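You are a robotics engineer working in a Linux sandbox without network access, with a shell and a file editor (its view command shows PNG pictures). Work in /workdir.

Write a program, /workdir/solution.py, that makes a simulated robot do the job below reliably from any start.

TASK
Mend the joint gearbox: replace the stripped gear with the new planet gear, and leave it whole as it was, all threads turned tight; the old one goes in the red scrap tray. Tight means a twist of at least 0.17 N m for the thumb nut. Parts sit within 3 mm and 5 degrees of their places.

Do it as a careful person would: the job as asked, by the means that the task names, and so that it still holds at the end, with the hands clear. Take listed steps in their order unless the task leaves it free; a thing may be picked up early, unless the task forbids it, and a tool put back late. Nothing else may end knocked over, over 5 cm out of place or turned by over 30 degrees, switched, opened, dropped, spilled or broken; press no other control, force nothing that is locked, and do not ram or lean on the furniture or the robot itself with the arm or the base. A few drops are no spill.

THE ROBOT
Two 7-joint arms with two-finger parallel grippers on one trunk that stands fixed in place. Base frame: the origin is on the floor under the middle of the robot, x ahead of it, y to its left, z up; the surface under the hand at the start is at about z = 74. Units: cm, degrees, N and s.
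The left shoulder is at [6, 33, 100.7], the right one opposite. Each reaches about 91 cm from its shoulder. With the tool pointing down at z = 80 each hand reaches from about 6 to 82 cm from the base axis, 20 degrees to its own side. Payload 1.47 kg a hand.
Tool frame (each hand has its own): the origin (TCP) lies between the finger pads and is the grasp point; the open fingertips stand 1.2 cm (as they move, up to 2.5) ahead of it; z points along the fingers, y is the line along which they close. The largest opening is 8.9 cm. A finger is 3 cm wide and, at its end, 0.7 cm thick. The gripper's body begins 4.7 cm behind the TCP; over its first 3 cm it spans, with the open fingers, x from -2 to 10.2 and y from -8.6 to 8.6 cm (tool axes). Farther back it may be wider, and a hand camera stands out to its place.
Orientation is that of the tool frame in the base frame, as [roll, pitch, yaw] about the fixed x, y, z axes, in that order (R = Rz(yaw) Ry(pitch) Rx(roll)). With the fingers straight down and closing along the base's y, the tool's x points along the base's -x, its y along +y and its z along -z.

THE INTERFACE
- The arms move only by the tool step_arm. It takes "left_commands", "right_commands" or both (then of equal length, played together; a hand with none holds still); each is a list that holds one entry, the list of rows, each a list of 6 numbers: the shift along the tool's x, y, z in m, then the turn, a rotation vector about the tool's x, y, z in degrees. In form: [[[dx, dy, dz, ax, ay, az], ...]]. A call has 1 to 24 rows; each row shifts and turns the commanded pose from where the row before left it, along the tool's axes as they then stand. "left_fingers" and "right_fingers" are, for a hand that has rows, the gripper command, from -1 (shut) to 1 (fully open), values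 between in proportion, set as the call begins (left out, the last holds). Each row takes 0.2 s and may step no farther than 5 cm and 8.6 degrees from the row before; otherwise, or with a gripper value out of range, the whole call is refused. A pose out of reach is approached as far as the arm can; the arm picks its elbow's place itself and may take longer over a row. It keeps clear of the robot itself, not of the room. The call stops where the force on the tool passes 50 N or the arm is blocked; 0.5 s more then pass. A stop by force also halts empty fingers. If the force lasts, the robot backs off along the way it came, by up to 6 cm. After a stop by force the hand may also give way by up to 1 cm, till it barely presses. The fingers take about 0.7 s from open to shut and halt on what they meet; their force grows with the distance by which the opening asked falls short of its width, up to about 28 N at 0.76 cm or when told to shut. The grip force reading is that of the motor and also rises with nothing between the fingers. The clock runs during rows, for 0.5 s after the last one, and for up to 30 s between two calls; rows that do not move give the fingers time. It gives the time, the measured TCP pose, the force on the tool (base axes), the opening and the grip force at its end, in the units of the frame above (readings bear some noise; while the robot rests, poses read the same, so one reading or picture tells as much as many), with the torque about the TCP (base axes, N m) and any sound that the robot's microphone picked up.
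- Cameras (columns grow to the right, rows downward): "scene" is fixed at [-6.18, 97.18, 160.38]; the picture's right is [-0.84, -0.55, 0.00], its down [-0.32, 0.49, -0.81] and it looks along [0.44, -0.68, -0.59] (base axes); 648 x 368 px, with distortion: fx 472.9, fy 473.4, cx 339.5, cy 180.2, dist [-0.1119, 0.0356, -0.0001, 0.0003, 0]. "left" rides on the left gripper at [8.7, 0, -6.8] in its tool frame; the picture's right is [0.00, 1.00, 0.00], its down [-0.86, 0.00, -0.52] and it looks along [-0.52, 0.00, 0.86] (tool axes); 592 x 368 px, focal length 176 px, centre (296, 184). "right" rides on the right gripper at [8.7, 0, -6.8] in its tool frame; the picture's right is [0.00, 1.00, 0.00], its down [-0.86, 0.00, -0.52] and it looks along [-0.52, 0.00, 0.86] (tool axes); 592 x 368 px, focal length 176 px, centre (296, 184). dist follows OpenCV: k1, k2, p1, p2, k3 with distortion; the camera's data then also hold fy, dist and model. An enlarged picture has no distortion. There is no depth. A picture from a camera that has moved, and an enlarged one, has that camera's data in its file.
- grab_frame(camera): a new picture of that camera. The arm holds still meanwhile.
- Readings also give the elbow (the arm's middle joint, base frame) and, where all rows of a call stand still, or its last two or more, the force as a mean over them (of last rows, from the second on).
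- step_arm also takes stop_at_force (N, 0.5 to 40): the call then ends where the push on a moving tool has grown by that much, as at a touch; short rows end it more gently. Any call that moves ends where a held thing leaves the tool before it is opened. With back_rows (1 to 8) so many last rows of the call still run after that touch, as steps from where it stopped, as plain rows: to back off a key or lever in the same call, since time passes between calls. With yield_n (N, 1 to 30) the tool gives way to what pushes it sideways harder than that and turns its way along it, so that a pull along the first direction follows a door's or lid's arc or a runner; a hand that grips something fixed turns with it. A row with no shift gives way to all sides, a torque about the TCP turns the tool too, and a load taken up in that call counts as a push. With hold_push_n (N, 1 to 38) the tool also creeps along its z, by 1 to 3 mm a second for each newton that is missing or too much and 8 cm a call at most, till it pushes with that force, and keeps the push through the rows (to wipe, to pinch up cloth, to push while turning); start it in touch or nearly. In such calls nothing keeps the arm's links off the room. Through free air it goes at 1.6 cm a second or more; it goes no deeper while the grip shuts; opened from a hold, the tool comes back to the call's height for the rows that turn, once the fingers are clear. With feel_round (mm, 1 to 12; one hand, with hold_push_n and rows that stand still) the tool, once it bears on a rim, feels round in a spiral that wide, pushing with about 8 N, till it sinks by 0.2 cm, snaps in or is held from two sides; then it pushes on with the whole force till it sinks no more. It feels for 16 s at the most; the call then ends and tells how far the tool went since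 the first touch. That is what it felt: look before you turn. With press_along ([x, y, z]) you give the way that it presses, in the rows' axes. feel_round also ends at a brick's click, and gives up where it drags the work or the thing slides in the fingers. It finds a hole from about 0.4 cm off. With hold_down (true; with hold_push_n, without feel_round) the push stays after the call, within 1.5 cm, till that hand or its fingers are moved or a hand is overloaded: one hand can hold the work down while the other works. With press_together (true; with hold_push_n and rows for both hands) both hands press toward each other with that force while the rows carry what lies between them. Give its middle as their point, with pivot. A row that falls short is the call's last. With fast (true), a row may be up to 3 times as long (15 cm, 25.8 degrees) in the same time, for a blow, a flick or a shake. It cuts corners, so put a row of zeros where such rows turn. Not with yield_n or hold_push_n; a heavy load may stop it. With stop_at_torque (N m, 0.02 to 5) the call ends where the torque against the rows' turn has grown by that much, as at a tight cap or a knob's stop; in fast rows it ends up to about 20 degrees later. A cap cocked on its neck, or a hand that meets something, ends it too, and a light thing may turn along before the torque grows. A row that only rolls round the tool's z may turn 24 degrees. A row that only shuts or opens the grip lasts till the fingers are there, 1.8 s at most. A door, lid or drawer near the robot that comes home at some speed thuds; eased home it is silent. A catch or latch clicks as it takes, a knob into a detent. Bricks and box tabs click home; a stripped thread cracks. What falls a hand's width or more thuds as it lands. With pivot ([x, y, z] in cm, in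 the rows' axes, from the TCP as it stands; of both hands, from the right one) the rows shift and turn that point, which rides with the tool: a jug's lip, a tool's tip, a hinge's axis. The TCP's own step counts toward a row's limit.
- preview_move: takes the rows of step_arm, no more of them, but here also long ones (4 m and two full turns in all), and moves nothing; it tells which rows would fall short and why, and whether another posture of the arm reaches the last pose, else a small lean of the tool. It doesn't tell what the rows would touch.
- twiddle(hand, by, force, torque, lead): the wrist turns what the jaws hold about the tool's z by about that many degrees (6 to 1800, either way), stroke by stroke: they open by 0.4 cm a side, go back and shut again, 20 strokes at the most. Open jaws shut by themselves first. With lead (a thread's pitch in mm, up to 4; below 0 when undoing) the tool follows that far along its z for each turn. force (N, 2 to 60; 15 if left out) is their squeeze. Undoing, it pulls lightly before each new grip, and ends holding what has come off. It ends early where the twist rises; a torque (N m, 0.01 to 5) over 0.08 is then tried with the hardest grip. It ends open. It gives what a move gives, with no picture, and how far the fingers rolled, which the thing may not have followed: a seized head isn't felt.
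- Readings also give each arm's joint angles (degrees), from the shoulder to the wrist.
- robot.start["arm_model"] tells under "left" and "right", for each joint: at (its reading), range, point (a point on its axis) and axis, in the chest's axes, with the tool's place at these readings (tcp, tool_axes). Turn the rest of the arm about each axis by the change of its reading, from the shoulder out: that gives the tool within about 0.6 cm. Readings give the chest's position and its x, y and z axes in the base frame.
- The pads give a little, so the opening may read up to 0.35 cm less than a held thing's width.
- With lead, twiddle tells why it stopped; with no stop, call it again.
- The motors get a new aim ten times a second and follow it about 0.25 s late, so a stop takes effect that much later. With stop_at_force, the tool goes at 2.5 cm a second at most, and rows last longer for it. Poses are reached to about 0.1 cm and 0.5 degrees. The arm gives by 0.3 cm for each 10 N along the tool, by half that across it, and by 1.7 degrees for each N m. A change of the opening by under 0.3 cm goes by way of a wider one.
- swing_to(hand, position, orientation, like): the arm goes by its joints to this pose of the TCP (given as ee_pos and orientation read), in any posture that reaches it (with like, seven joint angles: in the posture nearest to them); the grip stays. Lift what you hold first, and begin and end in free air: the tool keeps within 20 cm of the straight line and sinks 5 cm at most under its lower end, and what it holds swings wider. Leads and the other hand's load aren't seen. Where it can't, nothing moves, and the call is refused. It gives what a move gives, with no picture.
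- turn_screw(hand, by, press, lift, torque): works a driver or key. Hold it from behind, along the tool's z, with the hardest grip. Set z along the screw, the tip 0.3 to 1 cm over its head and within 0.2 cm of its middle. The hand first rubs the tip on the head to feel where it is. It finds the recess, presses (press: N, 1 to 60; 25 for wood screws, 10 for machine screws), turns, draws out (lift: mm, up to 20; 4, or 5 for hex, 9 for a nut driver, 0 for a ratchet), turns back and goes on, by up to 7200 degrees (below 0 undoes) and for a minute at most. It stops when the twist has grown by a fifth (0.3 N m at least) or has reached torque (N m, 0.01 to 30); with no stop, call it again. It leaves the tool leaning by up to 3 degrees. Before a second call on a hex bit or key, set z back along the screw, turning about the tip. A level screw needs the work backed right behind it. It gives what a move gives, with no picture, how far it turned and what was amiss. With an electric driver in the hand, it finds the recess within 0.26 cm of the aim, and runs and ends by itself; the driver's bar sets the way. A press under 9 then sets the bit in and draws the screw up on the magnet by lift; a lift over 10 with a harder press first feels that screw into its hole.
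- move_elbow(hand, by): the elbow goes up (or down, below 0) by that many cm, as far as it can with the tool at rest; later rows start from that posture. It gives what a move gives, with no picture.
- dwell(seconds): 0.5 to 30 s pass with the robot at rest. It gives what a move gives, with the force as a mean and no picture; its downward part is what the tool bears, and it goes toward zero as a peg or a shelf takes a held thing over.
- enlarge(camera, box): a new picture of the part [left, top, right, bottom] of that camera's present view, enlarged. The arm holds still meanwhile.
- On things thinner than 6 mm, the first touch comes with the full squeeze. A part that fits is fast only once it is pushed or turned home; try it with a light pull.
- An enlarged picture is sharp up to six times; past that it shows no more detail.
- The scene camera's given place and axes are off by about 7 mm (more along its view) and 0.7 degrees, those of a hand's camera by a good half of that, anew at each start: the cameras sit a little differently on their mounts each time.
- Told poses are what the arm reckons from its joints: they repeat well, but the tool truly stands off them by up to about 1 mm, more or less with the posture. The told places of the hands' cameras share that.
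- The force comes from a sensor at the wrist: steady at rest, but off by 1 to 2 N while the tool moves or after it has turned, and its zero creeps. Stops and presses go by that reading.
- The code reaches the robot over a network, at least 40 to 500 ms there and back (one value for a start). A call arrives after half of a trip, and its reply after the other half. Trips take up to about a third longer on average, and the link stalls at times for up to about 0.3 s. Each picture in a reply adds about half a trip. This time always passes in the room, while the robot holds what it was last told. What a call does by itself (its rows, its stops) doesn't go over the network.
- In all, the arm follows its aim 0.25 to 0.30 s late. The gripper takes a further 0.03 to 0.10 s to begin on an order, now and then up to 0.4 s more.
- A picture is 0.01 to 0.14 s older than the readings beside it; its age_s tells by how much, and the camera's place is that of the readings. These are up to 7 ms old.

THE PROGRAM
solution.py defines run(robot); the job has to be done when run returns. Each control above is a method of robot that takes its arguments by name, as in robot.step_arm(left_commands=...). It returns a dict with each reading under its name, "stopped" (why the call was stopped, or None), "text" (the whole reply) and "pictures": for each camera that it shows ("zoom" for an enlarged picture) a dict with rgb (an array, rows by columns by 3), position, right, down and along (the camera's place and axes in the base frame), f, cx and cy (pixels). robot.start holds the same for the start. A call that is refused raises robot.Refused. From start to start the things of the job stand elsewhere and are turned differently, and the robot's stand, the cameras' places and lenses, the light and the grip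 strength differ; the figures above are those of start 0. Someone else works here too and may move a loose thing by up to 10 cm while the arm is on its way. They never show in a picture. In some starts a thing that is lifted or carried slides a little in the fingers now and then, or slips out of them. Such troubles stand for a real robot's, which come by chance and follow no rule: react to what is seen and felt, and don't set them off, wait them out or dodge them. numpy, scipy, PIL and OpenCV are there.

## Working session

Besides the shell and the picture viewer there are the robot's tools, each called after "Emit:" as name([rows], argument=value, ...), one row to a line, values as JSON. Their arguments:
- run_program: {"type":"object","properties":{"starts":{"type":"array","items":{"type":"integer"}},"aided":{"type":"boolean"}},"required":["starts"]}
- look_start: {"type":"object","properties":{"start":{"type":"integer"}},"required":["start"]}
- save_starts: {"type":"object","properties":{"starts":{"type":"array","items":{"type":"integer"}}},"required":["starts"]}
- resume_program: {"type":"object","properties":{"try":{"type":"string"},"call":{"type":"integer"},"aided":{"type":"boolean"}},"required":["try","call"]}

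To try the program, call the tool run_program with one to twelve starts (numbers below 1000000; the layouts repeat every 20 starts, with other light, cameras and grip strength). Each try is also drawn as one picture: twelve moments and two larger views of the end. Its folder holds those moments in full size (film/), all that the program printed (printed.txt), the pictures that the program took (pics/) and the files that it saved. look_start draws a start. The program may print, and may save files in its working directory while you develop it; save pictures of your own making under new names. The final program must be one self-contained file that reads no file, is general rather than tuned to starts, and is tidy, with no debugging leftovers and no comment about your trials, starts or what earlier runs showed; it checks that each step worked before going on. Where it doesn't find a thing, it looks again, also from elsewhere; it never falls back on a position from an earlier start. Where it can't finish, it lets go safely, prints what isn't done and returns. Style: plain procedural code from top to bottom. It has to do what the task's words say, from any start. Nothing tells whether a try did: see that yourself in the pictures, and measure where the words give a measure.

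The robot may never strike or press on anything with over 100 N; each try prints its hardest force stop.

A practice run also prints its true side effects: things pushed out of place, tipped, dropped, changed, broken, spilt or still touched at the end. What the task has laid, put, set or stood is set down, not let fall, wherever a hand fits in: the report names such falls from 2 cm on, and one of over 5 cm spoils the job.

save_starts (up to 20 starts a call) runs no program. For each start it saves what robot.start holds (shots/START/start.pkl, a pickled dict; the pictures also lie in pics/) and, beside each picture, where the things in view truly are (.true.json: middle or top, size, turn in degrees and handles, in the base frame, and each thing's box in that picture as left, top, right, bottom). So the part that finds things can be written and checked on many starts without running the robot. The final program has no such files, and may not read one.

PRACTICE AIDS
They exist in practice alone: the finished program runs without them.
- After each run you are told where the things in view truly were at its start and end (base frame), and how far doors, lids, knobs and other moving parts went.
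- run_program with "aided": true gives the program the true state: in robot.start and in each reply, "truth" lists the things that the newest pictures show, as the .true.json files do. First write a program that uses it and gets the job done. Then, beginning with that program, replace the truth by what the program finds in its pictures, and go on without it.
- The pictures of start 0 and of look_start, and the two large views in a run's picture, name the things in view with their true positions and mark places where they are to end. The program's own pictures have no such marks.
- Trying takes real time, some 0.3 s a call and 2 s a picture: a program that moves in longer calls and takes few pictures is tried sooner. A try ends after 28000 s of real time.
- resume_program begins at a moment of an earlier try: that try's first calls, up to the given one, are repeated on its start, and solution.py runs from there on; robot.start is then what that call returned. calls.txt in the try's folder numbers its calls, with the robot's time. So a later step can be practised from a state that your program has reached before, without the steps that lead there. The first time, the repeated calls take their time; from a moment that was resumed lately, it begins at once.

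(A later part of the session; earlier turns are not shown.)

```bash
cd /workdir/dev; wc -l main.py harness.py droptest.py; sed -n 1,470p main.py
```

```text
 1332 main.py
   61 harness.py
   54 droptest.py
 1447 total
"""Replace the stripped planet gear of the joint gearbox.

The three thumb nuts and the keeper plate are taken off and set on the table,
the stripped gear goes into the scrap tray, the new gear onto its pin, and the
plate and the nuts go back on. Everything is found with the hand cameras.
Lengths are in cm and angles in degrees, in the base frame unless noted.
"""
from contextlib import suppress
from itertools import product
from types import SimpleNamespace

import cv2
import numpy as np
from numpy.linalg import norm
from scipy import ndimage, optimize
from scipy.spatial.distance import cdist
from scipy.spatial.transform import Rotation

TABLE = 74.0
TRAY_FLOOR, TRAY_RIM = TABLE + 0.4, TABLE + 3.0
BOX_FLOOR = TABLE + 4.3             # the gears rest on it
CLEAR = BOX_FLOOR + 6.3             # whatever is higher passes over the gearbox
CARRIER = 4.05                      # from the gearbox's axis to each stud
RING_TEETH, GEAR_TEETH = 42, 15
PITCH, THREAD = 0.125, 0.81         # a nut's travel in one turn, and in all
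STROKE = 300                        # the wrist's roll between two grips
TORQUES = (0.26, 0.25, 0.23, 0.21)  # N m; 0.17 is asked for, and weak fingers slip at the first
SEATED = 0.3                        # a part this close over its seat is home
OPEN = 8.88
REACH = 67.0                        # level distance from a shoulder, tool down
SHOULDER = {"left": np.array([6, 33, 0.0]), "right": np.array([6, -33, 0.0])}
MIRROR = {"left": -1, "right": 1}   # the left arm's joints count the other way
REST = {"left": (32, 48, 110), "right": (32, -48, 110)}
LOOKOUTS = [(38, -6, 113), (32, 8, 108), (34, -24, 108), (48, -4, 108)]
LEANS = range(-35, 56, 5)           # what the wrist and the table allow
TRIES = 10
FACETS = 48
UP, LEVEL, STILL = np.array([0, 0, 1.0]), np.eye(3), np.zeros(6)
BLUENESS, REDNESS = np.float32([-1, 0, 1]), np.float32([1, -1, 0])

now = SimpleNamespace()             # what is known of the robot and the work


class Trouble(Exception):
    """A step went wrong and has to be begun again."""


class FellShort(Trouble):
    """The arm did not get to a pose."""


class Buried(Trouble):
    """A part has fallen into the gearbox, and the keeper plate is in the way."""


# ---------------------------------------------------------------- geometry

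def turn(vector):
    return Rotation.from_rotvec(vector, degrees=True).as_matrix()


def heading(angle):
    a = np.radians(angle)
    return np.stack([np.cos(a), np.sin(a), np.zeros_like(a)], -1)


def bearing(vector):
    return np.degrees(np.arctan2(vector[1], vector[0]))


def wrap(angle, period=360):
    return (angle + period / 2) % period - period / 2


def apart(a, b):
    """Level distance."""
    return norm((a - b)[..., :2], axis=-1)


def at_height(point, z):
    return np.array([point[0], point[1], z], float)


def tilt(rot):
    """How far a part's axis leans from upright."""
    return np.degrees(np.arccos(np.clip(rot[2, 2], -1, 1)))


def down(yaw, lean=0):
    """The tool pointing down with its camera facing along yaw; lean lifts the camera."""
    return turn(yaw * UP) @ np.diag([-1.0, 1, -1]) @ turn([0, lean, 0])


def yaw_and_lean(rot):
    """Split a tool orientation into its yaw and the rotation vector that leans it."""
    axis = np.cross(-UP, rot[:, 2])
    lean = axis / max(norm(axis), 1e-9) * np.degrees(np.arctan2(norm(axis), -rot[2, 2]))
    return bearing(-(turn(-lean) @ rot)[:, 0]), lean


def grid(centre, half, cell):
    steps = np.arange(-half, half + cell / 2, cell)
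    x, y = np.meshgrid(steps, steps, indexing="ij")
    return centre + np.stack([x, y, 0 * x], -1)


# ------------------------------------------------------------------ shapes
# An outline has a row for each edge point: x, y, z, the outward normal, and
# the height at which the edge shows instead when its wall faces the camera.
# A solid is a list of convex pieces, each the hull of one or more drums.
# A part's origin is the middle of its underside.

def circle(radius, z, count, at=(0, 0), hole=False):
    out = heading(np.arange(count) * 360 / count)
    return np.column_stack([radius * out + [*at, z], -out if hole else out, np.full(count, z)])


def segment(a, b, z, foot, count):
    a, b = np.array(a), np.array(b)
    dx, dy = (b - a) / norm(b - a)
    return np.array([[*(a + (b - a) * (i + 0.5) / count), z, -dy, dx, 0, foot] for i in range(count)])


def star(pieces, arms):
    """Mirror half an arm's outline and repeat it round the axis."""
    half = np.vstack(pieces)
    arm = np.vstack([half, half * [1, -1, 1, 1, -1, 1, 1]])
    turns = turn(np.outer(np.arange(arms) * 360 / arms, UP))
    return np.vstack([np.column_stack([arm[:, :3] @ r, arm[:, 3:6] @ r, arm[:, 6]]) for r in turns])


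def shifted(outline, by):
    return outline + [*by, 0, 0, 0, by[2]]


def drum(radius, low, high, at=(0, 0)):
    return np.vstack([circle(radius, z, FACETS, at[:2])[:, :3] for z in (low, high)])


STUDS = CARRIER * heading(np.array([0.0, 120, 240]))
RING = circle(7.49, 1.14, 120)
STUD_TOP = circle(0.3, 4.1, 24)
HUB = np.vstack([circle(0.635, 2.6, 48, hole=True), circle(1.085, 2.57, 48)])
TEETH = star([segment((2.0, 0.24), (2.25, 0.2), 1.0, 0.2, 1),
              segment((2.25, 0.2), (2.5, 0.07), 1.0, 0.2, 2)], GEAR_TEETH)

# seat: height over the gearbox's floor; grip, width: the TCP's height and the
# opening when the part is held upright; period: the turn that leaves it alike;
# shown: the least share of the outline that is seen when it is held or mounted.
NUT = dict(
    outline=np.vstack([circle(0.455, 1.8, 40, hole=True), circle(1.157, 1.8, 47)]),
    solid=[drum(1.16, 0.7, 1.8), drum(0.78, 0, 0.7)],
    tint=None, radius=1.2, height=1.8, area=4.5, seat=3.2, grip=2.9, width=2.4, period=None, shown=0.72)
GEAR = dict(
    outline=HUB,
    solid=[drum(2.3, 0.1, 1.1), drum(1.1, 1.1, 2.6)],
    tint=None, radius=2.5, height=2.6, area=15, seat=0.0, grip=3.95, width=2.2, period=24, shown=0.55)
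PLATE = dict(
    outline=star([segment((1.1, 1.19), (CARRIER, 1.07), 0.58, 0.58, 8),
                  circle(1.07, 0.58, 32, (CARRIER, 0))[1:9],
                  circle(0.48, 0.58, 20, (CARRIER, 0), hole=True)[1:10]], 3),
    solid=[np.vstack([drum(1.15, 0, 0.6, s * stud) for s in (0, 0.5, 1)]) for stud in STUDS]
    + [drum(0.8, 0.6, 1.9)],
    tint=REDNESS, radius=5.2, height=1.9, area=30, seat=2.6, grip=3.35, width=1.6, period=120, shown=0.42)
SUN_SOLID = [drum(2.05, 0.1, 1.2), drum(1.0, 1.2, 2.6)]


def new_part(name, kind, colour, stud):
    return SimpleNamespace(**kind, name=name, colour=colour, stud=stud,
                           pos=None, rot=LEVEL, mounted=False)


def stud_yaw(stud):
    return now.box_yaw + 120 * stud


def seat_of(part):
    offset = 0 if part.stud is None else CARRIER * heading(stud_yaw(part.stud))
    return now.box + offset + part.seat * UP


def middle_of(part):
    return part.pos + part.rot[:, 2] * part.height / 2


def in_tray(point):
    return bool(np.all(abs((point - now.tray) @ now.tray_rot)[:2] < now.tray_half))


def ground_at(point):
    """The height of what a loose part would lie on."""
    return BOX_FLOOR if apart(point, now.box) < 7.5 else TRAY_FLOOR if in_tray(point) else TABLE


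def known_things(but):
    """Colour and convex pieces of all things whose places are known, lowest first."""
    bottom = grid(np.zeros(3), 1, 0.1) * [*now.tray_half, 0]
    walls = [np.vstack([side - 0.4 * UP, side + 2.6 * UP]) for side in (*bottom[::20], *bottom.swapaxes(0, 1)[::20])]
    things = [("red", [bottom[::20, ::20].reshape(-1, 3), *walls], now.tray, now.tray_rot),
              ("gold", SUN_SOLID, now.box, LEVEL)]
    things += [("cream", GEAR["solid"], now.box + CARRIER * heading(stud_yaw(k)), LEVEL)
               for k in range(3) if k != now.old.stud]
    things += [(p.colour, p.solid, p.pos, p.rot) for p in now.parts if p is not but and p.pos is not None]
    things.sort(key=lambda thing: thing[2][2])
    return [(colour, [pos + piece @ rot.T for piece in solid]) for colour, solid, pos, rot in things]


# ---------------------------------------------------------------- pictures

def with_mount(view, mount):
    """The view with its camera shifted and turned along the camera's own axes."""
    return {**view, "eye": view["eye"] + view["axes"] @ mount[:3], "axes": view["axes"] @ turn(mount[3:])}


def as_view(picture):
    view = dict(image=picture["rgb"] * now.balance[now.hand], eye=np.array(picture["position"]),
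                axes=np.column_stack([picture[axis] for axis in ("right", "down", "along")]),
                f=picture["f"], centre=np.array([picture["cx"], picture["cy"]]))
    return with_mount(view, now.mount.get(now.hand, STILL))


def project(view, points):
    local = (points - view["eye"]) @ view["axes"]
    return view["centre"] + view["f"] * local[..., :2] / np.maximum(local[..., 2:], 0.1)


def sample(view, points, image=None):
    """What the picture (or a mask of it) shows at a 2-D array of points; NaN outside."""
    uv = project(view, points).astype(np.float32)
    image = view["image"] if image is None else image.astype(np.float32)
    return cv2.remap(image, uv[..., 0], uv[..., 1], cv2.INTER_LINEAR, borderValue=(np.nan,) * 3)


def wide_view():
    """The working hand's whole picture; notes where its camera sits on the tool."""
    view = as_view(now.robot.grab_frame(camera=now.hand)["pictures"][now.hand])
    pos, rot = tool_pose()
    now.camera = {**view, "eye": (view["eye"] - pos) @ rot, "axes": rot.T @ view["axes"]}
    return view


def close_view(point, radius):
    """An enlarged picture of what lies within radius of a point."""
    pos, rot = tool_pose()
    camera, local = now.camera, (point - pos) @ rot
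    size = np.array(camera["image"].shape[1::-1])
    depth = max((local - camera["eye"]) @ camera["axes"][:, 2], 1)
    half = size * min(radius * camera["f"] / depth / size[1], 0.45)
    middle = np.clip(project(camera, local), half, size - half)
    box = [int(v) for v in (*(middle - half), *(middle + half))]
    return as_view(now.robot.enlarge(camera=now.hand, box=box)["pictures"]["zoom"])


def colour_mask(view, colour):
    smooth = cv2.GaussianBlur(view["image"], (0, 0), 1.0) / 255
    h, s, v = cv2.split(cv2.cvtColor(smooth, cv2.COLOR_RGB2HSV))
    warm = (h > 20) & (h < 80)
    return {"blue": (h > 200) & (h < 235) & (s > 0.3) & (v > 0.15),
            "red": ((h > 345) | (h < 14)) & (s > 0.45) & (v > 0.1),
            "gold": warm & ((s > 0.56) & (v > 0.06) | (s > 0.22) & (v > 0.85)),
            "brown": warm & (h < 50) & (s > 0.28) & (s < 0.56) & (v > 0.08) & (v < 0.85),
            "cream": warm & (s > 0.08) & (s < 0.24) & (v > 0.15),
            "glare": (v > 0.88) & (s < 0.22),
            "grey": s < 0.13}[colour]


def share(view, colour, points):
    """The share of the points that show the colour."""
    return np.nan_to_num(sample(view, points[None], colour_mask(view, colour))).mean()


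def silhouette(view, pieces, shape):
    mask = np.zeros(shape, np.uint8)
    for piece in pieces:
        corners = np.clip(project(view, piece) * 16, -1e5, 1e5).astype(np.int32)
        cv2.fillConvexPoly(mask, cv2.convexHull(corners), 1, shift=4)
    return mask


# ------------------------------------------------------- matching outlines

def visible_edges(view, outline, pos, rot):
    points, normals = outline[:, :3].copy(), outline[:, 3:6]
    wall_seen = (((view["eye"] - pos) @ rot - points) * normals).sum(1) > 0
    points[wall_seen, 2] = outline[wall_seen, 6]
    return points, normals


def contrast(inner, outer, tint):
    """The step in one tint, or in any colour if tint is None."""
    return np.nan_to_num(norm(inner - outer, axis=-1) if tint is None else (inner - outer) @ tint)


def search(view, outline, places, gap, yaws=(0,), tint=None):
    """Of the places and yaws, the pose at which the outline lies best on edges."""
    places, results = np.reshape(places, (-1, 1, 3)), []
    for yaw in yaws:
        rot = turn(yaw * UP)
        points, normals = visible_edges(view, outline, places.mean((0, 1)), rot)
        points, out = places + points @ rot.T, gap * normals @ rot.T
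        across, along = (contrast(sample(view, points - d), sample(view, points + d), tint)
                         for d in (out, np.cross(out, UP)))
        score = ((across - abs(along)) / (abs(across) + abs(along) + 30)).mean(1)
        results.append((score.max(), places[score.argmax(), 0], rot))
    return max(results, key=lambda result: result[0])


def edge_hits(view, outline, pos, rot, reach, tint):
    """For outline points with an edge within reach: point, normal and the edge's camera ray."""
    points, normals = visible_edges(view, outline, pos, rot)
    step = norm(pos - view["eye"]) / view["f"] / 2
    count = int(reach / step) + 6
    offsets = np.arange(-count, count + 1) * step
    lines = pos + (points[:, None] + offsets[:, None] * normals[:, None]) @ rot.T
    profile = ndimage.gaussian_filter1d(sample(view, lines), 2, axis=1)
    slope = contrast(profile[:, :-2], profile[:, 2:], tint)
    before, here, after, offsets = slope[:, :-2], slope[:, 1:-1], slope[:, 2:], offsets[2:-2]
    peak = (here >= before) & (here > after) & (before > 0) & (after > 0) & (here > 1.5)
    best = np.arange(len(points)), np.argmax(peak * here / (1 + (2 * offsets / reach) ** 2), 1)
    exact = offsets + step / 2 * (after - before) / np.maximum(2 * here - before - after, 1e-6)
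    rays = (pos + (points + exact[best][:, None] * normals) @ rot.T - view["eye"]) @ view["axes"]
    return points[peak[best]], normals[peak[best]], rays[peak[best]]


def misfit(view, hits, pos, rot):
    """How far outside the outline each edge lies."""
    points, normals, rays = hits
    eye, rays = (view["eye"] - pos) @ rot, rays @ view["axes"].T @ rot
    seen = eye + rays * ((points[:, 2] - eye[2]) / rays[:, 2])[:, None]
    return ((seen - points) * normals).sum(1)


def fit(view, outline, pos, rot, spread, reach, tint=None):
    """Refine a pose whose x, y, z and yaw may be off by spread.

    Returns the pose and the share of the outline that then lies on edges.
    """
    def pose(x):
        return pos + x[:3] * spread[:3], turn(x[3] * spread[3] * UP) @ rot

    def errors(x, hits):
        return np.r_[misfit(view, hits, *pose(x)) / noise, x]

    noise, x = max(0.025, 0.7 * norm(pos - view["eye"]) / view["f"]), np.zeros(4)
    for narrow, loss in ((1, "soft_l1"), (0.5, "cauchy"), (0.3, "cauchy"), (0, "cauchy")):
        hits = edge_hits(view, outline, *pose(x), max(narrow * reach, 2 * noise), tint)
        x = optimize.least_squares(errors, x, loss=loss, args=(hits,)).x
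    return *pose(x), np.sum(abs(misfit(view, hits, *pose(x))) < 1.5 * noise) / len(outline)


def shows_colour(view, part, pos):
    """Whether the top of the part, standing at pos, has the part's colour."""
    face = pos + circle(0.36 * part.width, part.height, 24)[:, :3]
    return share(view, part.colour, face) + share(view, "glare", face) > 0.5


def match_part(view, part, places, yaws, least):
    """The pose of the part if it stands upright at one of the places, else None."""
    gap, slack = (0.2, 10) if part is now.plate else (0.06, 0)
    _, pos, rot = search(view, part.outline, places, gap, yaws, part.tint)
    pos, rot, quality = fit(view, part.outline, pos, rot, (1, 1, 0, slack), 2 * gap, part.tint)
    return (pos, rot) if quality > least and (part is now.held or shows_colour(view, part, pos)) else None


def height_on_plumb(view, part, seen, plumb):
    """The height of a part that was matched at one point and is known to stand straight over or under another."""
    sight = seen + part.outline[0, 2] * UP - view["eye"]
    return seen[2] + sight[2] * (plumb - seen)[:2] @ sight[:2] / norm(sight[:2]) ** 2


def match_ring(view, near, half):
    """The gearbox's place as told by its blue ring, or None."""
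    slack = 0.0 if now.hand in now.mount else 0.7       # an uncalibrated camera misjudges the height too
    places = np.stack([grid(near + z * UP, half, 0.2) for z in np.unique(slack * np.arange(-2, 3))])
    _, pos, _ = search(view, RING, places, 0.2, tint=BLUENESS)
    pos, _, quality = fit(view, RING, pos, LEVEL, (5, 5, slack, 0), 0.3, BLUENESS)
    return pos if quality > 0.3 and share(view, "blue", pos + RING[:, :3] * 0.95) > 0.3 else None


# ------------------------------------------------------------------ moving

def reading(name):
    return np.array(now.reply[f"{now.hand}_{name}"], float)


def tool_pose():
    return reading("ee_pos"), Rotation.from_euler("xyz", reading("orientation"), degrees=True).as_matrix()


def tool_yaw():
    return yaw_and_lean(tool_pose()[1])[0]


def wrist_for(pos, yaw):
    """The last joint's angle at a pose, with the elbow up; its range is about 180 each way."""
    return wrap(180 + bearing(pos - SHOULDER[now.hand]) - yaw)


def wrist_angle():
    """The angle that the last joint would now have with the elbow up."""
    joint = MIRROR[now.hand] * reading("joint angles")[6]
    return joint + wrap(wrist_for(tool_pose()[0], tool_yaw()) - joint)


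def follow_held():
    """Move the held part's pose along with the tool; notice if the part is gone."""
    part, (pos, rot) = now.held, tool_pose()
    part.pos, part.rot = pos + rot @ now.grip[0], rot @ now.grip[1]
    if reading("gripper_width") < 0.3:
        now.held = None
        raise Trouble(f"the {part.name} slipped out of the fingers")


def play(rows, width=None, **options):
    """Run rows (cm and degrees, tool axes). True if a stop that was asked for ended them."""
    if width is not None:
        options[f"{now.hand}_fingers"] = float(min(width / OPEN, 1) * 2 - 1)
    for first in range(0, len(rows), 24):
        batch = np.array(rows[first:first + 24]) / [100, 100, 100, 1, 1, 1]
        options[f"{now.hand}_commands"] = [batch.tolist()]
        now.reply = now.robot.step_arm(**options)
        stop = now.reply["stopped"]
        if now.held:
            follow_held()
        if stop and "left the tool" in stop:
            return False
        if stop and "as was asked" not in stop and "torque grew" not in stop and "feel_round" not in options:
            raise Trouble(stop)
        if stop:
            return True
    return False


def move(pos, rot, step=4.0, may_unwind=False, **options):
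    """Go straight to a pose. True if a touch ended the move before it."""
    shoulder = SHOULDER[now.hand]
    for _ in range(3):
        start, frame = tool_pose()
        (yaw, lean), (end_yaw, end_lean) = yaw_and_lean(frame), yaw_and_lean(rot)
        swing = wrap(end_yaw - yaw)
        wrist = wrist_angle() + bearing(pos - shoulder) - bearing(start - shoulder) - swing
        if may_unwind and abs(wrist) > 183:
            swing += 360 * np.sign(wrist)
        count = int(max(norm(pos - start) / step, (abs(swing) + norm(end_lean - lean)) / 8)) + 1
        rows = []
        for done in np.arange(1, count + 1) / count:
            after = turn(lean + done * (end_lean - lean)) @ down(yaw + done * swing)
            twist = Rotation.from_matrix(frame.T @ after).as_rotvec(degrees=True)
            rows.append(np.r_[(pos - start) @ frame / count, twist])
            frame = after
        if play(rows + [STILL], **options):
            return True
        if norm(tool_pose()[0] - pos) < 0.35 and norm(tool_pose()[1] - rot) < 0.06:
            return False
    raise FellShort("the arm does not get to its pose")


def roll(angle, along_thread=False, width=None, **options):
    """Turn about the tool's axis, clockwise above 0; new fingers are set first."""
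    count = int(abs(angle) / 23.9) + 1
    row = [0, 0, along_thread * PITCH * angle / 360 / count, 0, 0, angle / count]
    return play([STILL] * (0 if width is None else 3) + [row] * count, width, **options)


def hang(rot):
    """How far the fingers, or what they hold, reach below the TCP."""
    points = np.array([[-1.2, 0, 2.5], [1.2, 0, 2.5]])
    if now.held:
        points = np.vstack([points, now.grip[0] + np.vstack(now.held.solid) @ now.grip[1].T])
    return -(points @ rot[2]).min()
```

```bash
cd /workdir/dev; sed -n 470,930p main.py
```

```text
    return -(points @ rot[2]).min()


def rise():
    """Straight up, till the hand and its load would pass over the gearbox."""
    pos, rot = tool_pose()
    if pos[2] < CLEAR + hang(rot) - 0.3:
        if move(at_height(pos, CLEAR + hang(rot)), rot, 0.5, stop_at_force=15):
            now.held = None                             # what is caught is not pulled at again
            raise Trouble("the hand caught on something on its way up")


def travel(pos, rot, width=None):
    """Go to a pose, or to over it if it is low, passing above everything."""
    rise()
    pos = at_height(pos, max(pos[2], CLEAR + hang(rot)))
    step = 2.0 if now.held else 4.0
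    try:
        move(pos, rot, step, may_unwind=True, width=width)
    except FellShort:
        go_high(LOOKOUTS[0])
        move(pos, rot, step, may_unwind=True, width=width)


def lower(pos, rot, beyond, force):
    """Down to a pose, and gently on by up to beyond, till a touch. Returns the height over the pose."""
    if not move(pos + 0.7 * UP, rot, 0.4, stop_at_force=6):
        move(pos - beyond * UP, rot, 0.15, stop_at_force=force)
    return tool_pose()[0][2] - pos[2]


def in_reach(pos):
    """The nearest point at the same height that the working hand reaches."""
    shoulder = at_height(SHOULDER[now.hand], pos[2])
    most = np.sqrt(REACH ** 2 - max(pos[2] - 78, 0) ** 2)
    return shoulder + (pos - shoulder) * np.clip(apart(pos, shoulder), 20, most) / apart(pos, shoulder)


def go_high(place):
    """Swing to a high place, ending with the elbow up and the camera facing ahead."""
    with suppress(FellShort):                           # the swing also frees an arm that is at a joint's end
        rise()
        pos, rot = tool_pose()
        move(in_reach(at_height(pos, max(pos[2], 102))), rot, width=None if now.held else OPEN)
    place, side = in_reach(np.array(place, float)), MIRROR[now.hand]
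    posture = np.array([side * bearing(place - SHOULDER[now.hand]) - 25, 0, 25, 100, 0, 90, side * wrist_for(place, 0)])
    try:
        now.reply = now.robot.swing_to(hand=now.hand, position=place.tolist(), orientation=[180, 0, 180],
                                       like=posture.tolist())
    except now.robot.Refused:
        move(place, down(0), may_unwind=True)
    if now.held:
        follow_held()


# ------------------------------------------------------- room for the hand

def obstacles(but):
    """What the hand has to keep off, as columns: x, y, top, radius."""
    rim = now.box + circle(6.9, 1.2, 36)[:, :3]
    corners = at_height(now.box, TABLE + 1.2) + 9.2 * heading(now.box_yaw + np.arange(45.0, 360, 90))
    groups = [(now.box[None], 8), (rim, 0.9), (corners, 2), (now.clutter, 1),
              (now.box + 4.1 * UP + CARRIER * heading(stud_yaw(np.arange(3.0))), 0.6)]
    for piece in (piece for _, pieces in known_things(but) for piece in pieces):
        top = at_height(piece.mean(0), piece[:, 2].max())
        groups += [(piece[::1 + len(piece) // FACETS], 0.15), (top[None], apart(piece, top).min())]
    return np.vstack([np.column_stack([tops, np.full(len(tops), radius)]) for tops, radius in groups])


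def hand_points(width):
    """Points of the hand in the tool frame, each with the room it should have beside and under it."""
    fingers = [(x, side * (width / 2 + y), 2.5 - up, 0.8, 0.2) for up in np.arange(0, 4.1, 0.4)
               for y in (0, 0.8 + 0.57 * up) for side in (-1, 1) for x in (-1.4, -0.7, 0, 0.7, 1.4)]
    body = [(x, y, z, 2.5, 1.5) for z, back in ((-4.7, -2), (-9, -4.5), (-16, -8), (-24, -15))
            for x in np.linspace(back, 10.2, 6) for y in np.linspace(-8, 8, 7)]
    return np.array(fingers + body)


def crowding(pos, rot, width, columns):
    """0 where the hand has ample room, rising to 2 as it comes near something, and over 4 where it touches."""
    hand = hand_points(width)
    points = pos + hand[:, :3] @ rot.T
    columns = columns[columns[:, 2] > pos[2] - 3.5 + np.maximum(apart(columns[:, :3], pos) - 16, 0) / 2]
    beside, under = cdist(points[:, :2], columns[:, :2]) - columns[:, 3], points[:, 2:] - columns[:, 2]
    room = np.maximum(beside / hand[:, 3:4], under / hand[:, 4:]).min(initial=1)
    return 2 * (1 - room) ** 2 + 2 * (room < 0)


def roomiest(options, but=None):
    """Of the options (position, orientation, opening, cost), the best for room, reach and turning."""
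    columns, wrist_now = obstacles(but), wrist_angle()

    def effort(option):
        pos, rot, _, cost = option
        wrist, outward = wrist_for(pos, yaw_and_lean(rot)[0]), pos - SHOULDER[now.hand]
        if tilt(-rot) > 37:                             # such fingers have to point away from the shoulder
            cost += max(abs(wrap(bearing(rot[:, 2]) - bearing(outward))) - 45, 45 - norm(outward[:2]), 0) / 10
        return cost + norm(in_reach(pos) - pos) / 4 + abs(wrist - wrist_now) / 1500 + max(abs(wrist) - 140, 0) / 300

    least, best = np.inf, None
    for option in sorted(options, key=effort):
        if effort(option) >= least:
            break
        cost = effort(option) + crowding(*option[:3], columns)
        if cost < least:
            least, best = cost, option
    return best[:3]


def look_from_above(point, height, radius):
    """A close view with the camera that high, nearly straight over the point."""
    options = [(point + (8.7 - 0.22 * height) * heading(yaw) + (height - 6.8) * UP, down(yaw), OPEN, 0)
               for yaw in tool_yaw() + np.arange(0.0, 360, 30)]
    pos, rot, _ = roomiest(options, now.held)
    travel(in_reach(pos), rot)
    return close_view(point, radius)


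def free_spots(part):
    """Some places on the bare table for the part, each with its cost."""
    free = now.bare & (apart(now.map, now.box) > 11.5)
    for other in now.parts:
        if other is not part and other.pos is not None:
            free &= apart(now.map, other.pos) > other.radius + 0.5
    room = 0.5 * ndimage.distance_transform_edt(free) - part.radius
    to_edge = 0.5 * ndimage.distance_transform_edt(now.table) - part.radius
    stretch = apart(now.map, SHOULDER[now.hand])
    cost = apart(now.map, part.pos) + 8 * np.maximum(3.5 - room, 0) + 3 * np.maximum(10 - to_edge, 0)
    cost += sum(np.maximum(apart(now.map, shoulder) - 60, 0) for shoulder in SHOULDER.values())
    cost[(room < 0.5) | (stretch < 27) | (stretch > 60)] = np.inf
    spots = []
    while len(spots) < 12 and np.isfinite(cost.min()):
        best = np.unravel_index(cost.argmin(), cost.shape)
        spots.append((now.map[best], cost[best] / 60))
        cost[apart(now.map, now.map[best]) < 5] = np.inf
    if not spots:
        raise Trouble(f"there is no room on the table for the {part.name}")
    return spots


# ------------------------------------------- the table, the tray, the gearbox

def map_table(view):
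    """Note where the table is, where it is bare, and how high other things on it may stand."""
    light = np.nan_to_num(sample(view, now.map, cv2.GaussianBlur(view["image"].max(2), (0, 0), 1.0)))
    grey = sample(view, now.map, colour_mask(view, "grey")) > 0.5
    light /= np.percentile(light[grey & (apart(now.map, now.box) < 25)], 65)
    plain = grey & (light > 0.62) & (light < 1.3) & (ndimage.morphological_gradient(light, 3) < 0.13)
    dark, _ = ndimage.label(ndimage.binary_opening(light < 0.5, np.ones((5, 5))))
    floor = np.isin(dark, dark[0]) & (dark > 0)
    near_edge = int(np.percentile(floor.sum(0), 30)) + 8
    floor[near_edge:] = np.maximum.accumulate(floor[near_edge:])      # the wall is as grey as the table
    now.table = ~np.maximum.accumulate(floor[::-1])[::-1]
    now.bare = plain & now.table
    other = now.table & ~plain & (apart(now.map, now.box) > 12) & (apart(now.map, now.tray) > 9)
    depth = 0.5 * ndimage.distance_transform_edt(ndimage.binary_closing(other, iterations=2))
    now.clutter = (now.map + np.minimum(2 * depth, 27)[..., None] * UP)[::3, ::3][depth[::3, ::3] > 0]


def spot_box(view):
    """Roughly where the blue ring is, or None."""
    places = now.map + (BOX_FLOOR - TABLE) * UP
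    blue = np.nan_to_num(sample(view, places + 1.2 * UP, colour_mask(view, "blue")))
    radius = norm(grid(np.zeros(3), 9.5, 0.5), axis=-1)
    band, beside = abs(radius - 6.9) < 0.5, abs(abs(radius - 6.9) - 2) < 0.5
    score = cv2.filter2D(blue, -1, band / band.sum() - beside / beside.sum())
    return places.reshape(-1, 3)[score.argmax()] if score.max() > 0.45 else None


def spot_tray(view):
    """Note the tray's place if the view shows all of it."""
    places = grid(at_height(now.map.mean((0, 1)), TRAY_RIM), 45, 0.25)
    red = ndimage.binary_fill_holes(sample(view, places, colour_mask(view, "red")) > 0.5)
    blobs, count = ndimage.label(ndimage.binary_opening(red, norm(grid(np.zeros(3), 2, 0.25), axis=-1) <= 2))
    for label in range(1, count + 1):
        centre, size, yaw = cv2.minAreaRect(places[blobs == label][:, :2].astype(np.float32))
        if 8.5 < min(size) < 12.5 and 10.5 < max(size) < 15:
            now.tray, now.tray_rot = at_height(centre, TRAY_FLOOR), turn(yaw * UP)
            now.tray_half = np.array([5.8, 4.8] if size[0] > size[1] else [4.8, 5.8])
            return True
    return False


def lookouts():
    """Whole pictures of the table from one high place after another."""
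    for place in LOOKOUTS:
        go_high(place)
        yield wide_view()


def survey():
    """Find the gearbox and the tray from high up, and map the table."""
    box, tray_seen = None, False
    for view in lookouts():
        tray_seen = spot_tray(view) or tray_seen
        if box is None:
            box, overview = spot_box(view), view
        if box is not None and tray_seen:
            break
    if box is None or now.tray is None:
        raise Trouble("the gearbox or the scrap tray is not to be seen")
    if now.box is None or apart(box, now.box) > 1.2:
        now.box = box
    if not now.held:
        map_table(overview)


def carrier_outline():
    """The tops of the three studs, or of the nuts that cover them."""
    return np.vstack([shifted(nut.outline, stud + (nut.pos[2] - BOX_FLOOR) * UP) if nut.mounted
                      else shifted(STUD_TOP, stud) for nut, stud in zip(now.nuts, STUDS)])


def place_box(pos, yaw):
    """Note the gearbox's pose; the parts on it go along."""
    now.box, now.box_yaw = pos, yaw
    for part in now.parts:
        if part.mounted:
            part.pos, part.rot = at_height(seat_of(part), part.pos[2]), turn(yaw * UP)


def carrier_yaw(view, centre):
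    """Which way the studs stand, whatever is on them."""
    stack = np.vstack([STUD_TOP, HUB[::2], shifted(NUT["outline"][::2], NUT["seat"] * UP)])
    outline = np.vstack([shifted(stack, stud) for stud in STUDS] + [shifted(PLATE["outline"], PLATE["seat"] * UP)])
    _, _, rot = search(view, outline, grid(centre, 0.07, 0.07), 0.07, now.box_yaw + np.arange(-60, 60))
    return bearing(rot[:, 0])


def view_ring():
    """Look down on the gearbox, wherever it now is. Returns the view and the ring's place."""
    for _ in range(3):
        view = look_from_above(now.box + UP, 20, 10)
        centre = match_ring(view, now.box, 2.4)
        if centre is not None:
            return view, at_height(centre, BOX_FLOOR)
        survey()
    raise Trouble("the gearbox's ring is not to be made out")


def locate_box():
    """Measure the gearbox's pose. Returns the view."""
    view, centre = view_ring()
    pos, rot, _ = fit(view, carrier_outline(), centre, turn(carrier_yaw(view, centre) * UP), (0.05, 0.05, 0, 1), 0.12)
    place_box(pos, bearing(rot[:, 0]))
    return view


def box_in_place():
    """Whether the ring, seen from where the hand is, still lies where it was measured."""
    centre = match_ring(close_view(now.box, 10), now.box, 0.6)
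    return centre is not None and apart(centre, now.box) < 0.25


def calibrate():
    """Work out how the hand's camera truly sits, from views all round the gearbox's ring."""
    _, centre = view_ring()
    first = tool_yaw() + wrist_angle() - 140 * np.sign(wrist_angle())
    way, seen = np.sign(wrist_angle()), []
    for swing, ahead, aside, height in ((0, 3, 0, 22), (0, 4, 4, 13), (90, 4, -4, 13), (135, 1, 0, 11),
                                        (180, 4, 0, 13), (180, 0, 0, 20), (270, 1, 0, 11)):
        yaw = first + way * swing
        travel(in_reach(centre + ahead * heading(yaw) + aside * heading(yaw + 90) + height * UP), down(yaw))
        view = close_view(centre + UP, 10)
        pos = match_ring(view, centre, 2.4)
        if pos is None:
            raise Trouble("the gearbox's ring was lost from sight")
        seen.append((view, edge_hits(view, RING, pos, LEVEL, 0.5, BLUENESS)))

    def errors(x):
        return np.concatenate([misfit(with_mount(view, x[:6]), hits, at_height(x[6:], BOX_FLOOR), LEVEL)
                               for view, hits in seen])

    best = optimize.least_squares(errors, np.r_[STILL, centre[:2]], loss="soft_l1", f_scale=0.02)
    if np.percentile(abs(best.fun), 90) > 0.07:
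        raise Trouble("the views of the gearbox do not agree")
    now.mount[now.hand], now.box = best.x[:6], at_height(best.x[6:], BOX_FLOOR)


def stretch_to(hand, points):
    """How far the arm has to reach; next to the other shoulder counts as far."""
    other = SHOULDER[hand] * [1, -1, 1]
    return max(max(apart(point, SHOULDER[hand]), 96 - apart(point, other)) for point in points)


def switch_to(hand):
    """Rest the other hand and balance this one's colours on the grey table."""
    now.hand = "left" if hand == "right" else "right"
    go_high(REST[now.hand])
    now.hand = hand
    view = next(lookouts())
    colours = sample(view, grid(at_height(LOOKOUTS[0], TABLE), 18, 0.5)).reshape(-1, 3)
    colours = colours[colours.min(1) > 50]
    now.balance[hand] = now.balance[hand] * np.median(colours.mean(1, keepdims=True) / colours, 0)


def use_hand_for(*points):
    """Go on with a calibrated hand that reaches the points; the present one if it does so with ease."""
    best = min(SHOULDER, key=lambda hand: stretch_to(hand, points))
    if stretch_to(now.hand, points) > max(REACH - 3, stretch_to(best, points)):
        switch_to(best)
    if now.hand not in now.mount:
        calibrate()


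# ------------------------------------------------------------ finding parts

def evidence(view, part):
    """Per pixel: 1 for the part's colour where no known thing explains it, -1 where the part is not."""
    coloured = colour_mask(view, part.colour)
    explained, hidden = np.zeros_like(coloured), np.zeros_like(coloured)
    margin = np.ones((2 * int(0.25 * view["f"] / (view["eye"][2] - BOX_FLOOR)) + 3,) * 2, np.uint8)
    for colour, pieces in known_things(part):
        mask = silhouette(view, pieces, coloured.shape)
        if colour == part.colour:
            explained |= cv2.dilate(mask, margin) > 0
        else:
            explained &= cv2.erode(mask, margin) == 0
            hidden |= mask > 0
    explained |= colour_mask(view, "glare") & (silhouette(view, [now.box + drum(8.4, 0, 1.2)], hidden.shape) > 0)
    return np.where(coloured, np.where(explained, 0, 1), np.where(hidden, -0.5, -1)).astype(np.float32)


def sightings(view, part):
    """Places of blobs that have the part's colour and about its size, the likeliest first."""
    blobs = cv2.morphologyEx((evidence(view, part) > 0).astype(np.uint8), cv2.MORPH_OPEN, np.ones((3, 3)))
    _, _, stats, centres = cv2.connectedComponentsWithStats(blobs)
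    found = []
    for pixels, centre in zip(stats[1:, cv2.CC_STAT_AREA], centres[1:]):
        ray = view["axes"] @ [*(centre - view["centre"]) / view["f"], 1]
        high, low = ((z + 1 - view["eye"][2]) / min(ray[2], -0.01) for z in (BOX_FLOOR + 1, TABLE))
        on_box = apart(view["eye"] + high * ray, now.box) < 8.5
        depth = high if on_box else low
        place, grain = view["eye"] + depth * ray, depth / view["f"]
        size = pixels * grain ** 2 / norm(ray) / part.area
        around = now.bare[now.table & (abs(apart(now.map, place) - part.radius - 2) < 1)]
        on_table = around.sum() > 0.25 * around.size or apart(place, now.box) < 12 or in_tray(place)
        reached = min(stretch_to(hand, [place]) for hand in SHOULDER) < REACH + 3
        if 0.25 < size < 2.2 and reached and (grain < 0.1 if on_box else on_table):
            found.append((abs(np.log(size)) + (0 if part.pos is None else apart(place, part.pos) / 20), place))
    return [place for _, place in sorted(found, key=lambda item: item[0])][:3]


def upright_grasps(part, pos):
    return [(pos + part.grip * UP, down(tool_yaw() + by), part.width + 1.2, 0) for by in range(0, 360, 15)]


def stands_free(part):
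    """Whether the part, as last seen, stands upright on the table or in the tray."""
    return tilt(part.rot) < 0.1 and part.pos[2] < TABLE + 0.5


def stands_near(part, place):
    """Look from over a place; note the part's pose if it stands upright there."""
    place = at_height(place, ground_at(place))
    pos, rot, _ = roomiest(upright_grasps(part, place), part)
    travel(in_reach(pos), rot, OPEN)
    view = close_view(place + UP, part.radius + 2.5)
    cell, yaws = (0.07, [0]) if part.tint is None else (0.2, bearing(part.rot[:, 0]) + np.arange(-60, 60, 5))
    pose = match_part(view, part, grid(place, 1.8, cell), yaws, 0.8)
    if pose:
        part.pos, part.rot = pose
    if pose and part is now.new:
        _, _, rot = search(view, TEETH, part.pos, 0.06, range(part.period))
        _, part.rot, quality = fit(view, TEETH, part.pos, rot, (0, 0, 0, 5), 0.1)
        return quality > 0.4
    return pose is not None


def fit_silhouettes(part, seen, place):
    """The pose whose silhouettes cover most evidence in the views, and the mean evidence within them."""
    points, waist = np.vstack(part.solid), part.solid[0][:, 2].mean()
    alone = apart(place, now.box) > 11 + part.radius and apart(place, now.tray) > 8 + part.radius

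    def origin(middle, rot):
        pos, least = middle - waist * rot[:, 2], ground_at(middle) - (points @ rot[2]).min()
        return at_height(pos, least if alone else max(pos[2], least))

    def overlap(middle, rot):
        pos = origin(middle, rot)
        masks = [silhouette(view, [pos + piece[::2] @ rot.T for piece in part.solid], w.shape) for view, w in seen]
        areas = [cv2.countNonZero(mask) for mask in masks]
        return sum(cv2.mean(w, mask)[0] * area for (_, w), mask, area in zip(seen, masks, areas)), sum(areas)

    def climb(middle, rot, largest, steps):
        score = overlap(middle, rot)
        for size in np.geomspace(largest, largest / 8, steps):
            trial = middle + now.random.normal(0, 0.3 * size, 3), turn(now.random.normal(0, 15 * size, 3)) @ rot
            result = overlap(*trial)
            if result > score:
                score, (middle, rot) = result, trial
        return score, middle, rot

    space = np.vstack([grid(place + z * UP, part.radius + 2, 0.25) for z in np.arange(-3, 4, 0.25)])
    votes = sum(np.nan_to_num(sample(view, space, cv2.GaussianBlur(w, (0, 0), 10)), nan=-1) for view, w in seen)
    middle = space[votes > votes.max() - 0.3].mean(0)
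    starts = [turn(spin * UP) @ turn([0, lean, 0]) for lean in range(0, 181, 45) for spin in range(0, 360, 72)]
    rough = sorted((climb(middle, rot, 1.5, 150) for rot in starts), key=lambda result: result[0])
    fine = [climb(middle, rot @ turn([flip, 0, 0]), 0.5, 400) for _, middle, rot in rough[-4:] for flip in (0, 180)]
    (score, area), middle, rot = max(fine, key=lambda result: result[0])
    if alone and part is not now.plate and tilt(rot) > 155:       # it can only stand right on its head
        rot = turn([180, 0, 0])
    return origin(middle, rot), rot, score / max(area, 1)


def lies_near(part, place):
    """Look from four sides; note the part's pose, however it lies, if its silhouettes are there."""
    yaw, seen = bearing(place - SHOULDER[now.hand]) - 50 * MIRROR[now.hand], []
    for ahead, aside in ((2, 10), (5, 0), (2, -10), (-4, 0)):
        pos = place + ahead * heading(yaw) + aside * heading(yaw + 90)
        with suppress(FellShort):
            travel(in_reach(at_height(pos, max(place[2] + 11, CLEAR + 4))), down(yaw), OPEN)
        view = close_view(place, 1.5 * part.radius + 3)
        weights = cv2.resize(evidence(view, part), None, fx=0.5, fy=0.5, interpolation=cv2.INTER_AREA)
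        seen.append(({**view, "f": view["f"] / 2, "centre": view["centre"] / 2 - 0.25}, weights))
    pos, rot, agreement = fit_silhouettes(part, seen, place)
    there = agreement > (0.25 if apart(place, now.box) < 12 else 0.55)
    if there:
        part.pos, part.rot = pos, rot
    return there


def search_views():
    """The table from high up, then the gearbox from near, then the table from elsewhere."""
    views = lookouts()
    yield next(views)
    yield locate_box()
    yield from views


def find(part):
    """Find a loose part and note its pose. True if it stands upright on the table or in the tray."""
    part.mounted = False
    if part.pos is not None and apart(part.pos, now.box) > 9:
        use_hand_for(part.pos)
        if stands_near(part, part.pos):
            return True
    for view in search_views():
        for place in sightings(view, part):
            use_hand_for(place)
            if stands_near(part, place):
                return stands_free(part)
            if lies_near(part, place):
                return tilt(part.rot) < 20 and stands_near(part, part.pos) and stands_free(part)
    raise Trouble(f"the {part.name} is not to be found")


def over_seat(part):
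    """How high the part sits over its seat in the gearbox; None if it is not on there."""
    seat = seat_of(part)
    rot = roomiest(upright_grasps(part, seat), part)[1]
    travel(in_reach(at_height(seat, CLEAR + 3)), rot, OPEN)
    view = close_view(seat + 1.5 * UP, part.radius + 1.5)
    pose = match_part(view, part, seat + np.outer(np.arange(-0.2, 2, 0.05), UP), [now.box_yaw], part.shown + 0.05)
    part.mounted = pose is not None and apart(pose[0], seat) < 0.3
    if part.mounted:
        part.pos, part.rot = at_height(seat, height_on_plumb(view, part, pose[0], seat)), pose[1]
    return part.pos[2] - seat[2] if part.mounted else None


# ----------------------------------------------------------- handling parts
```

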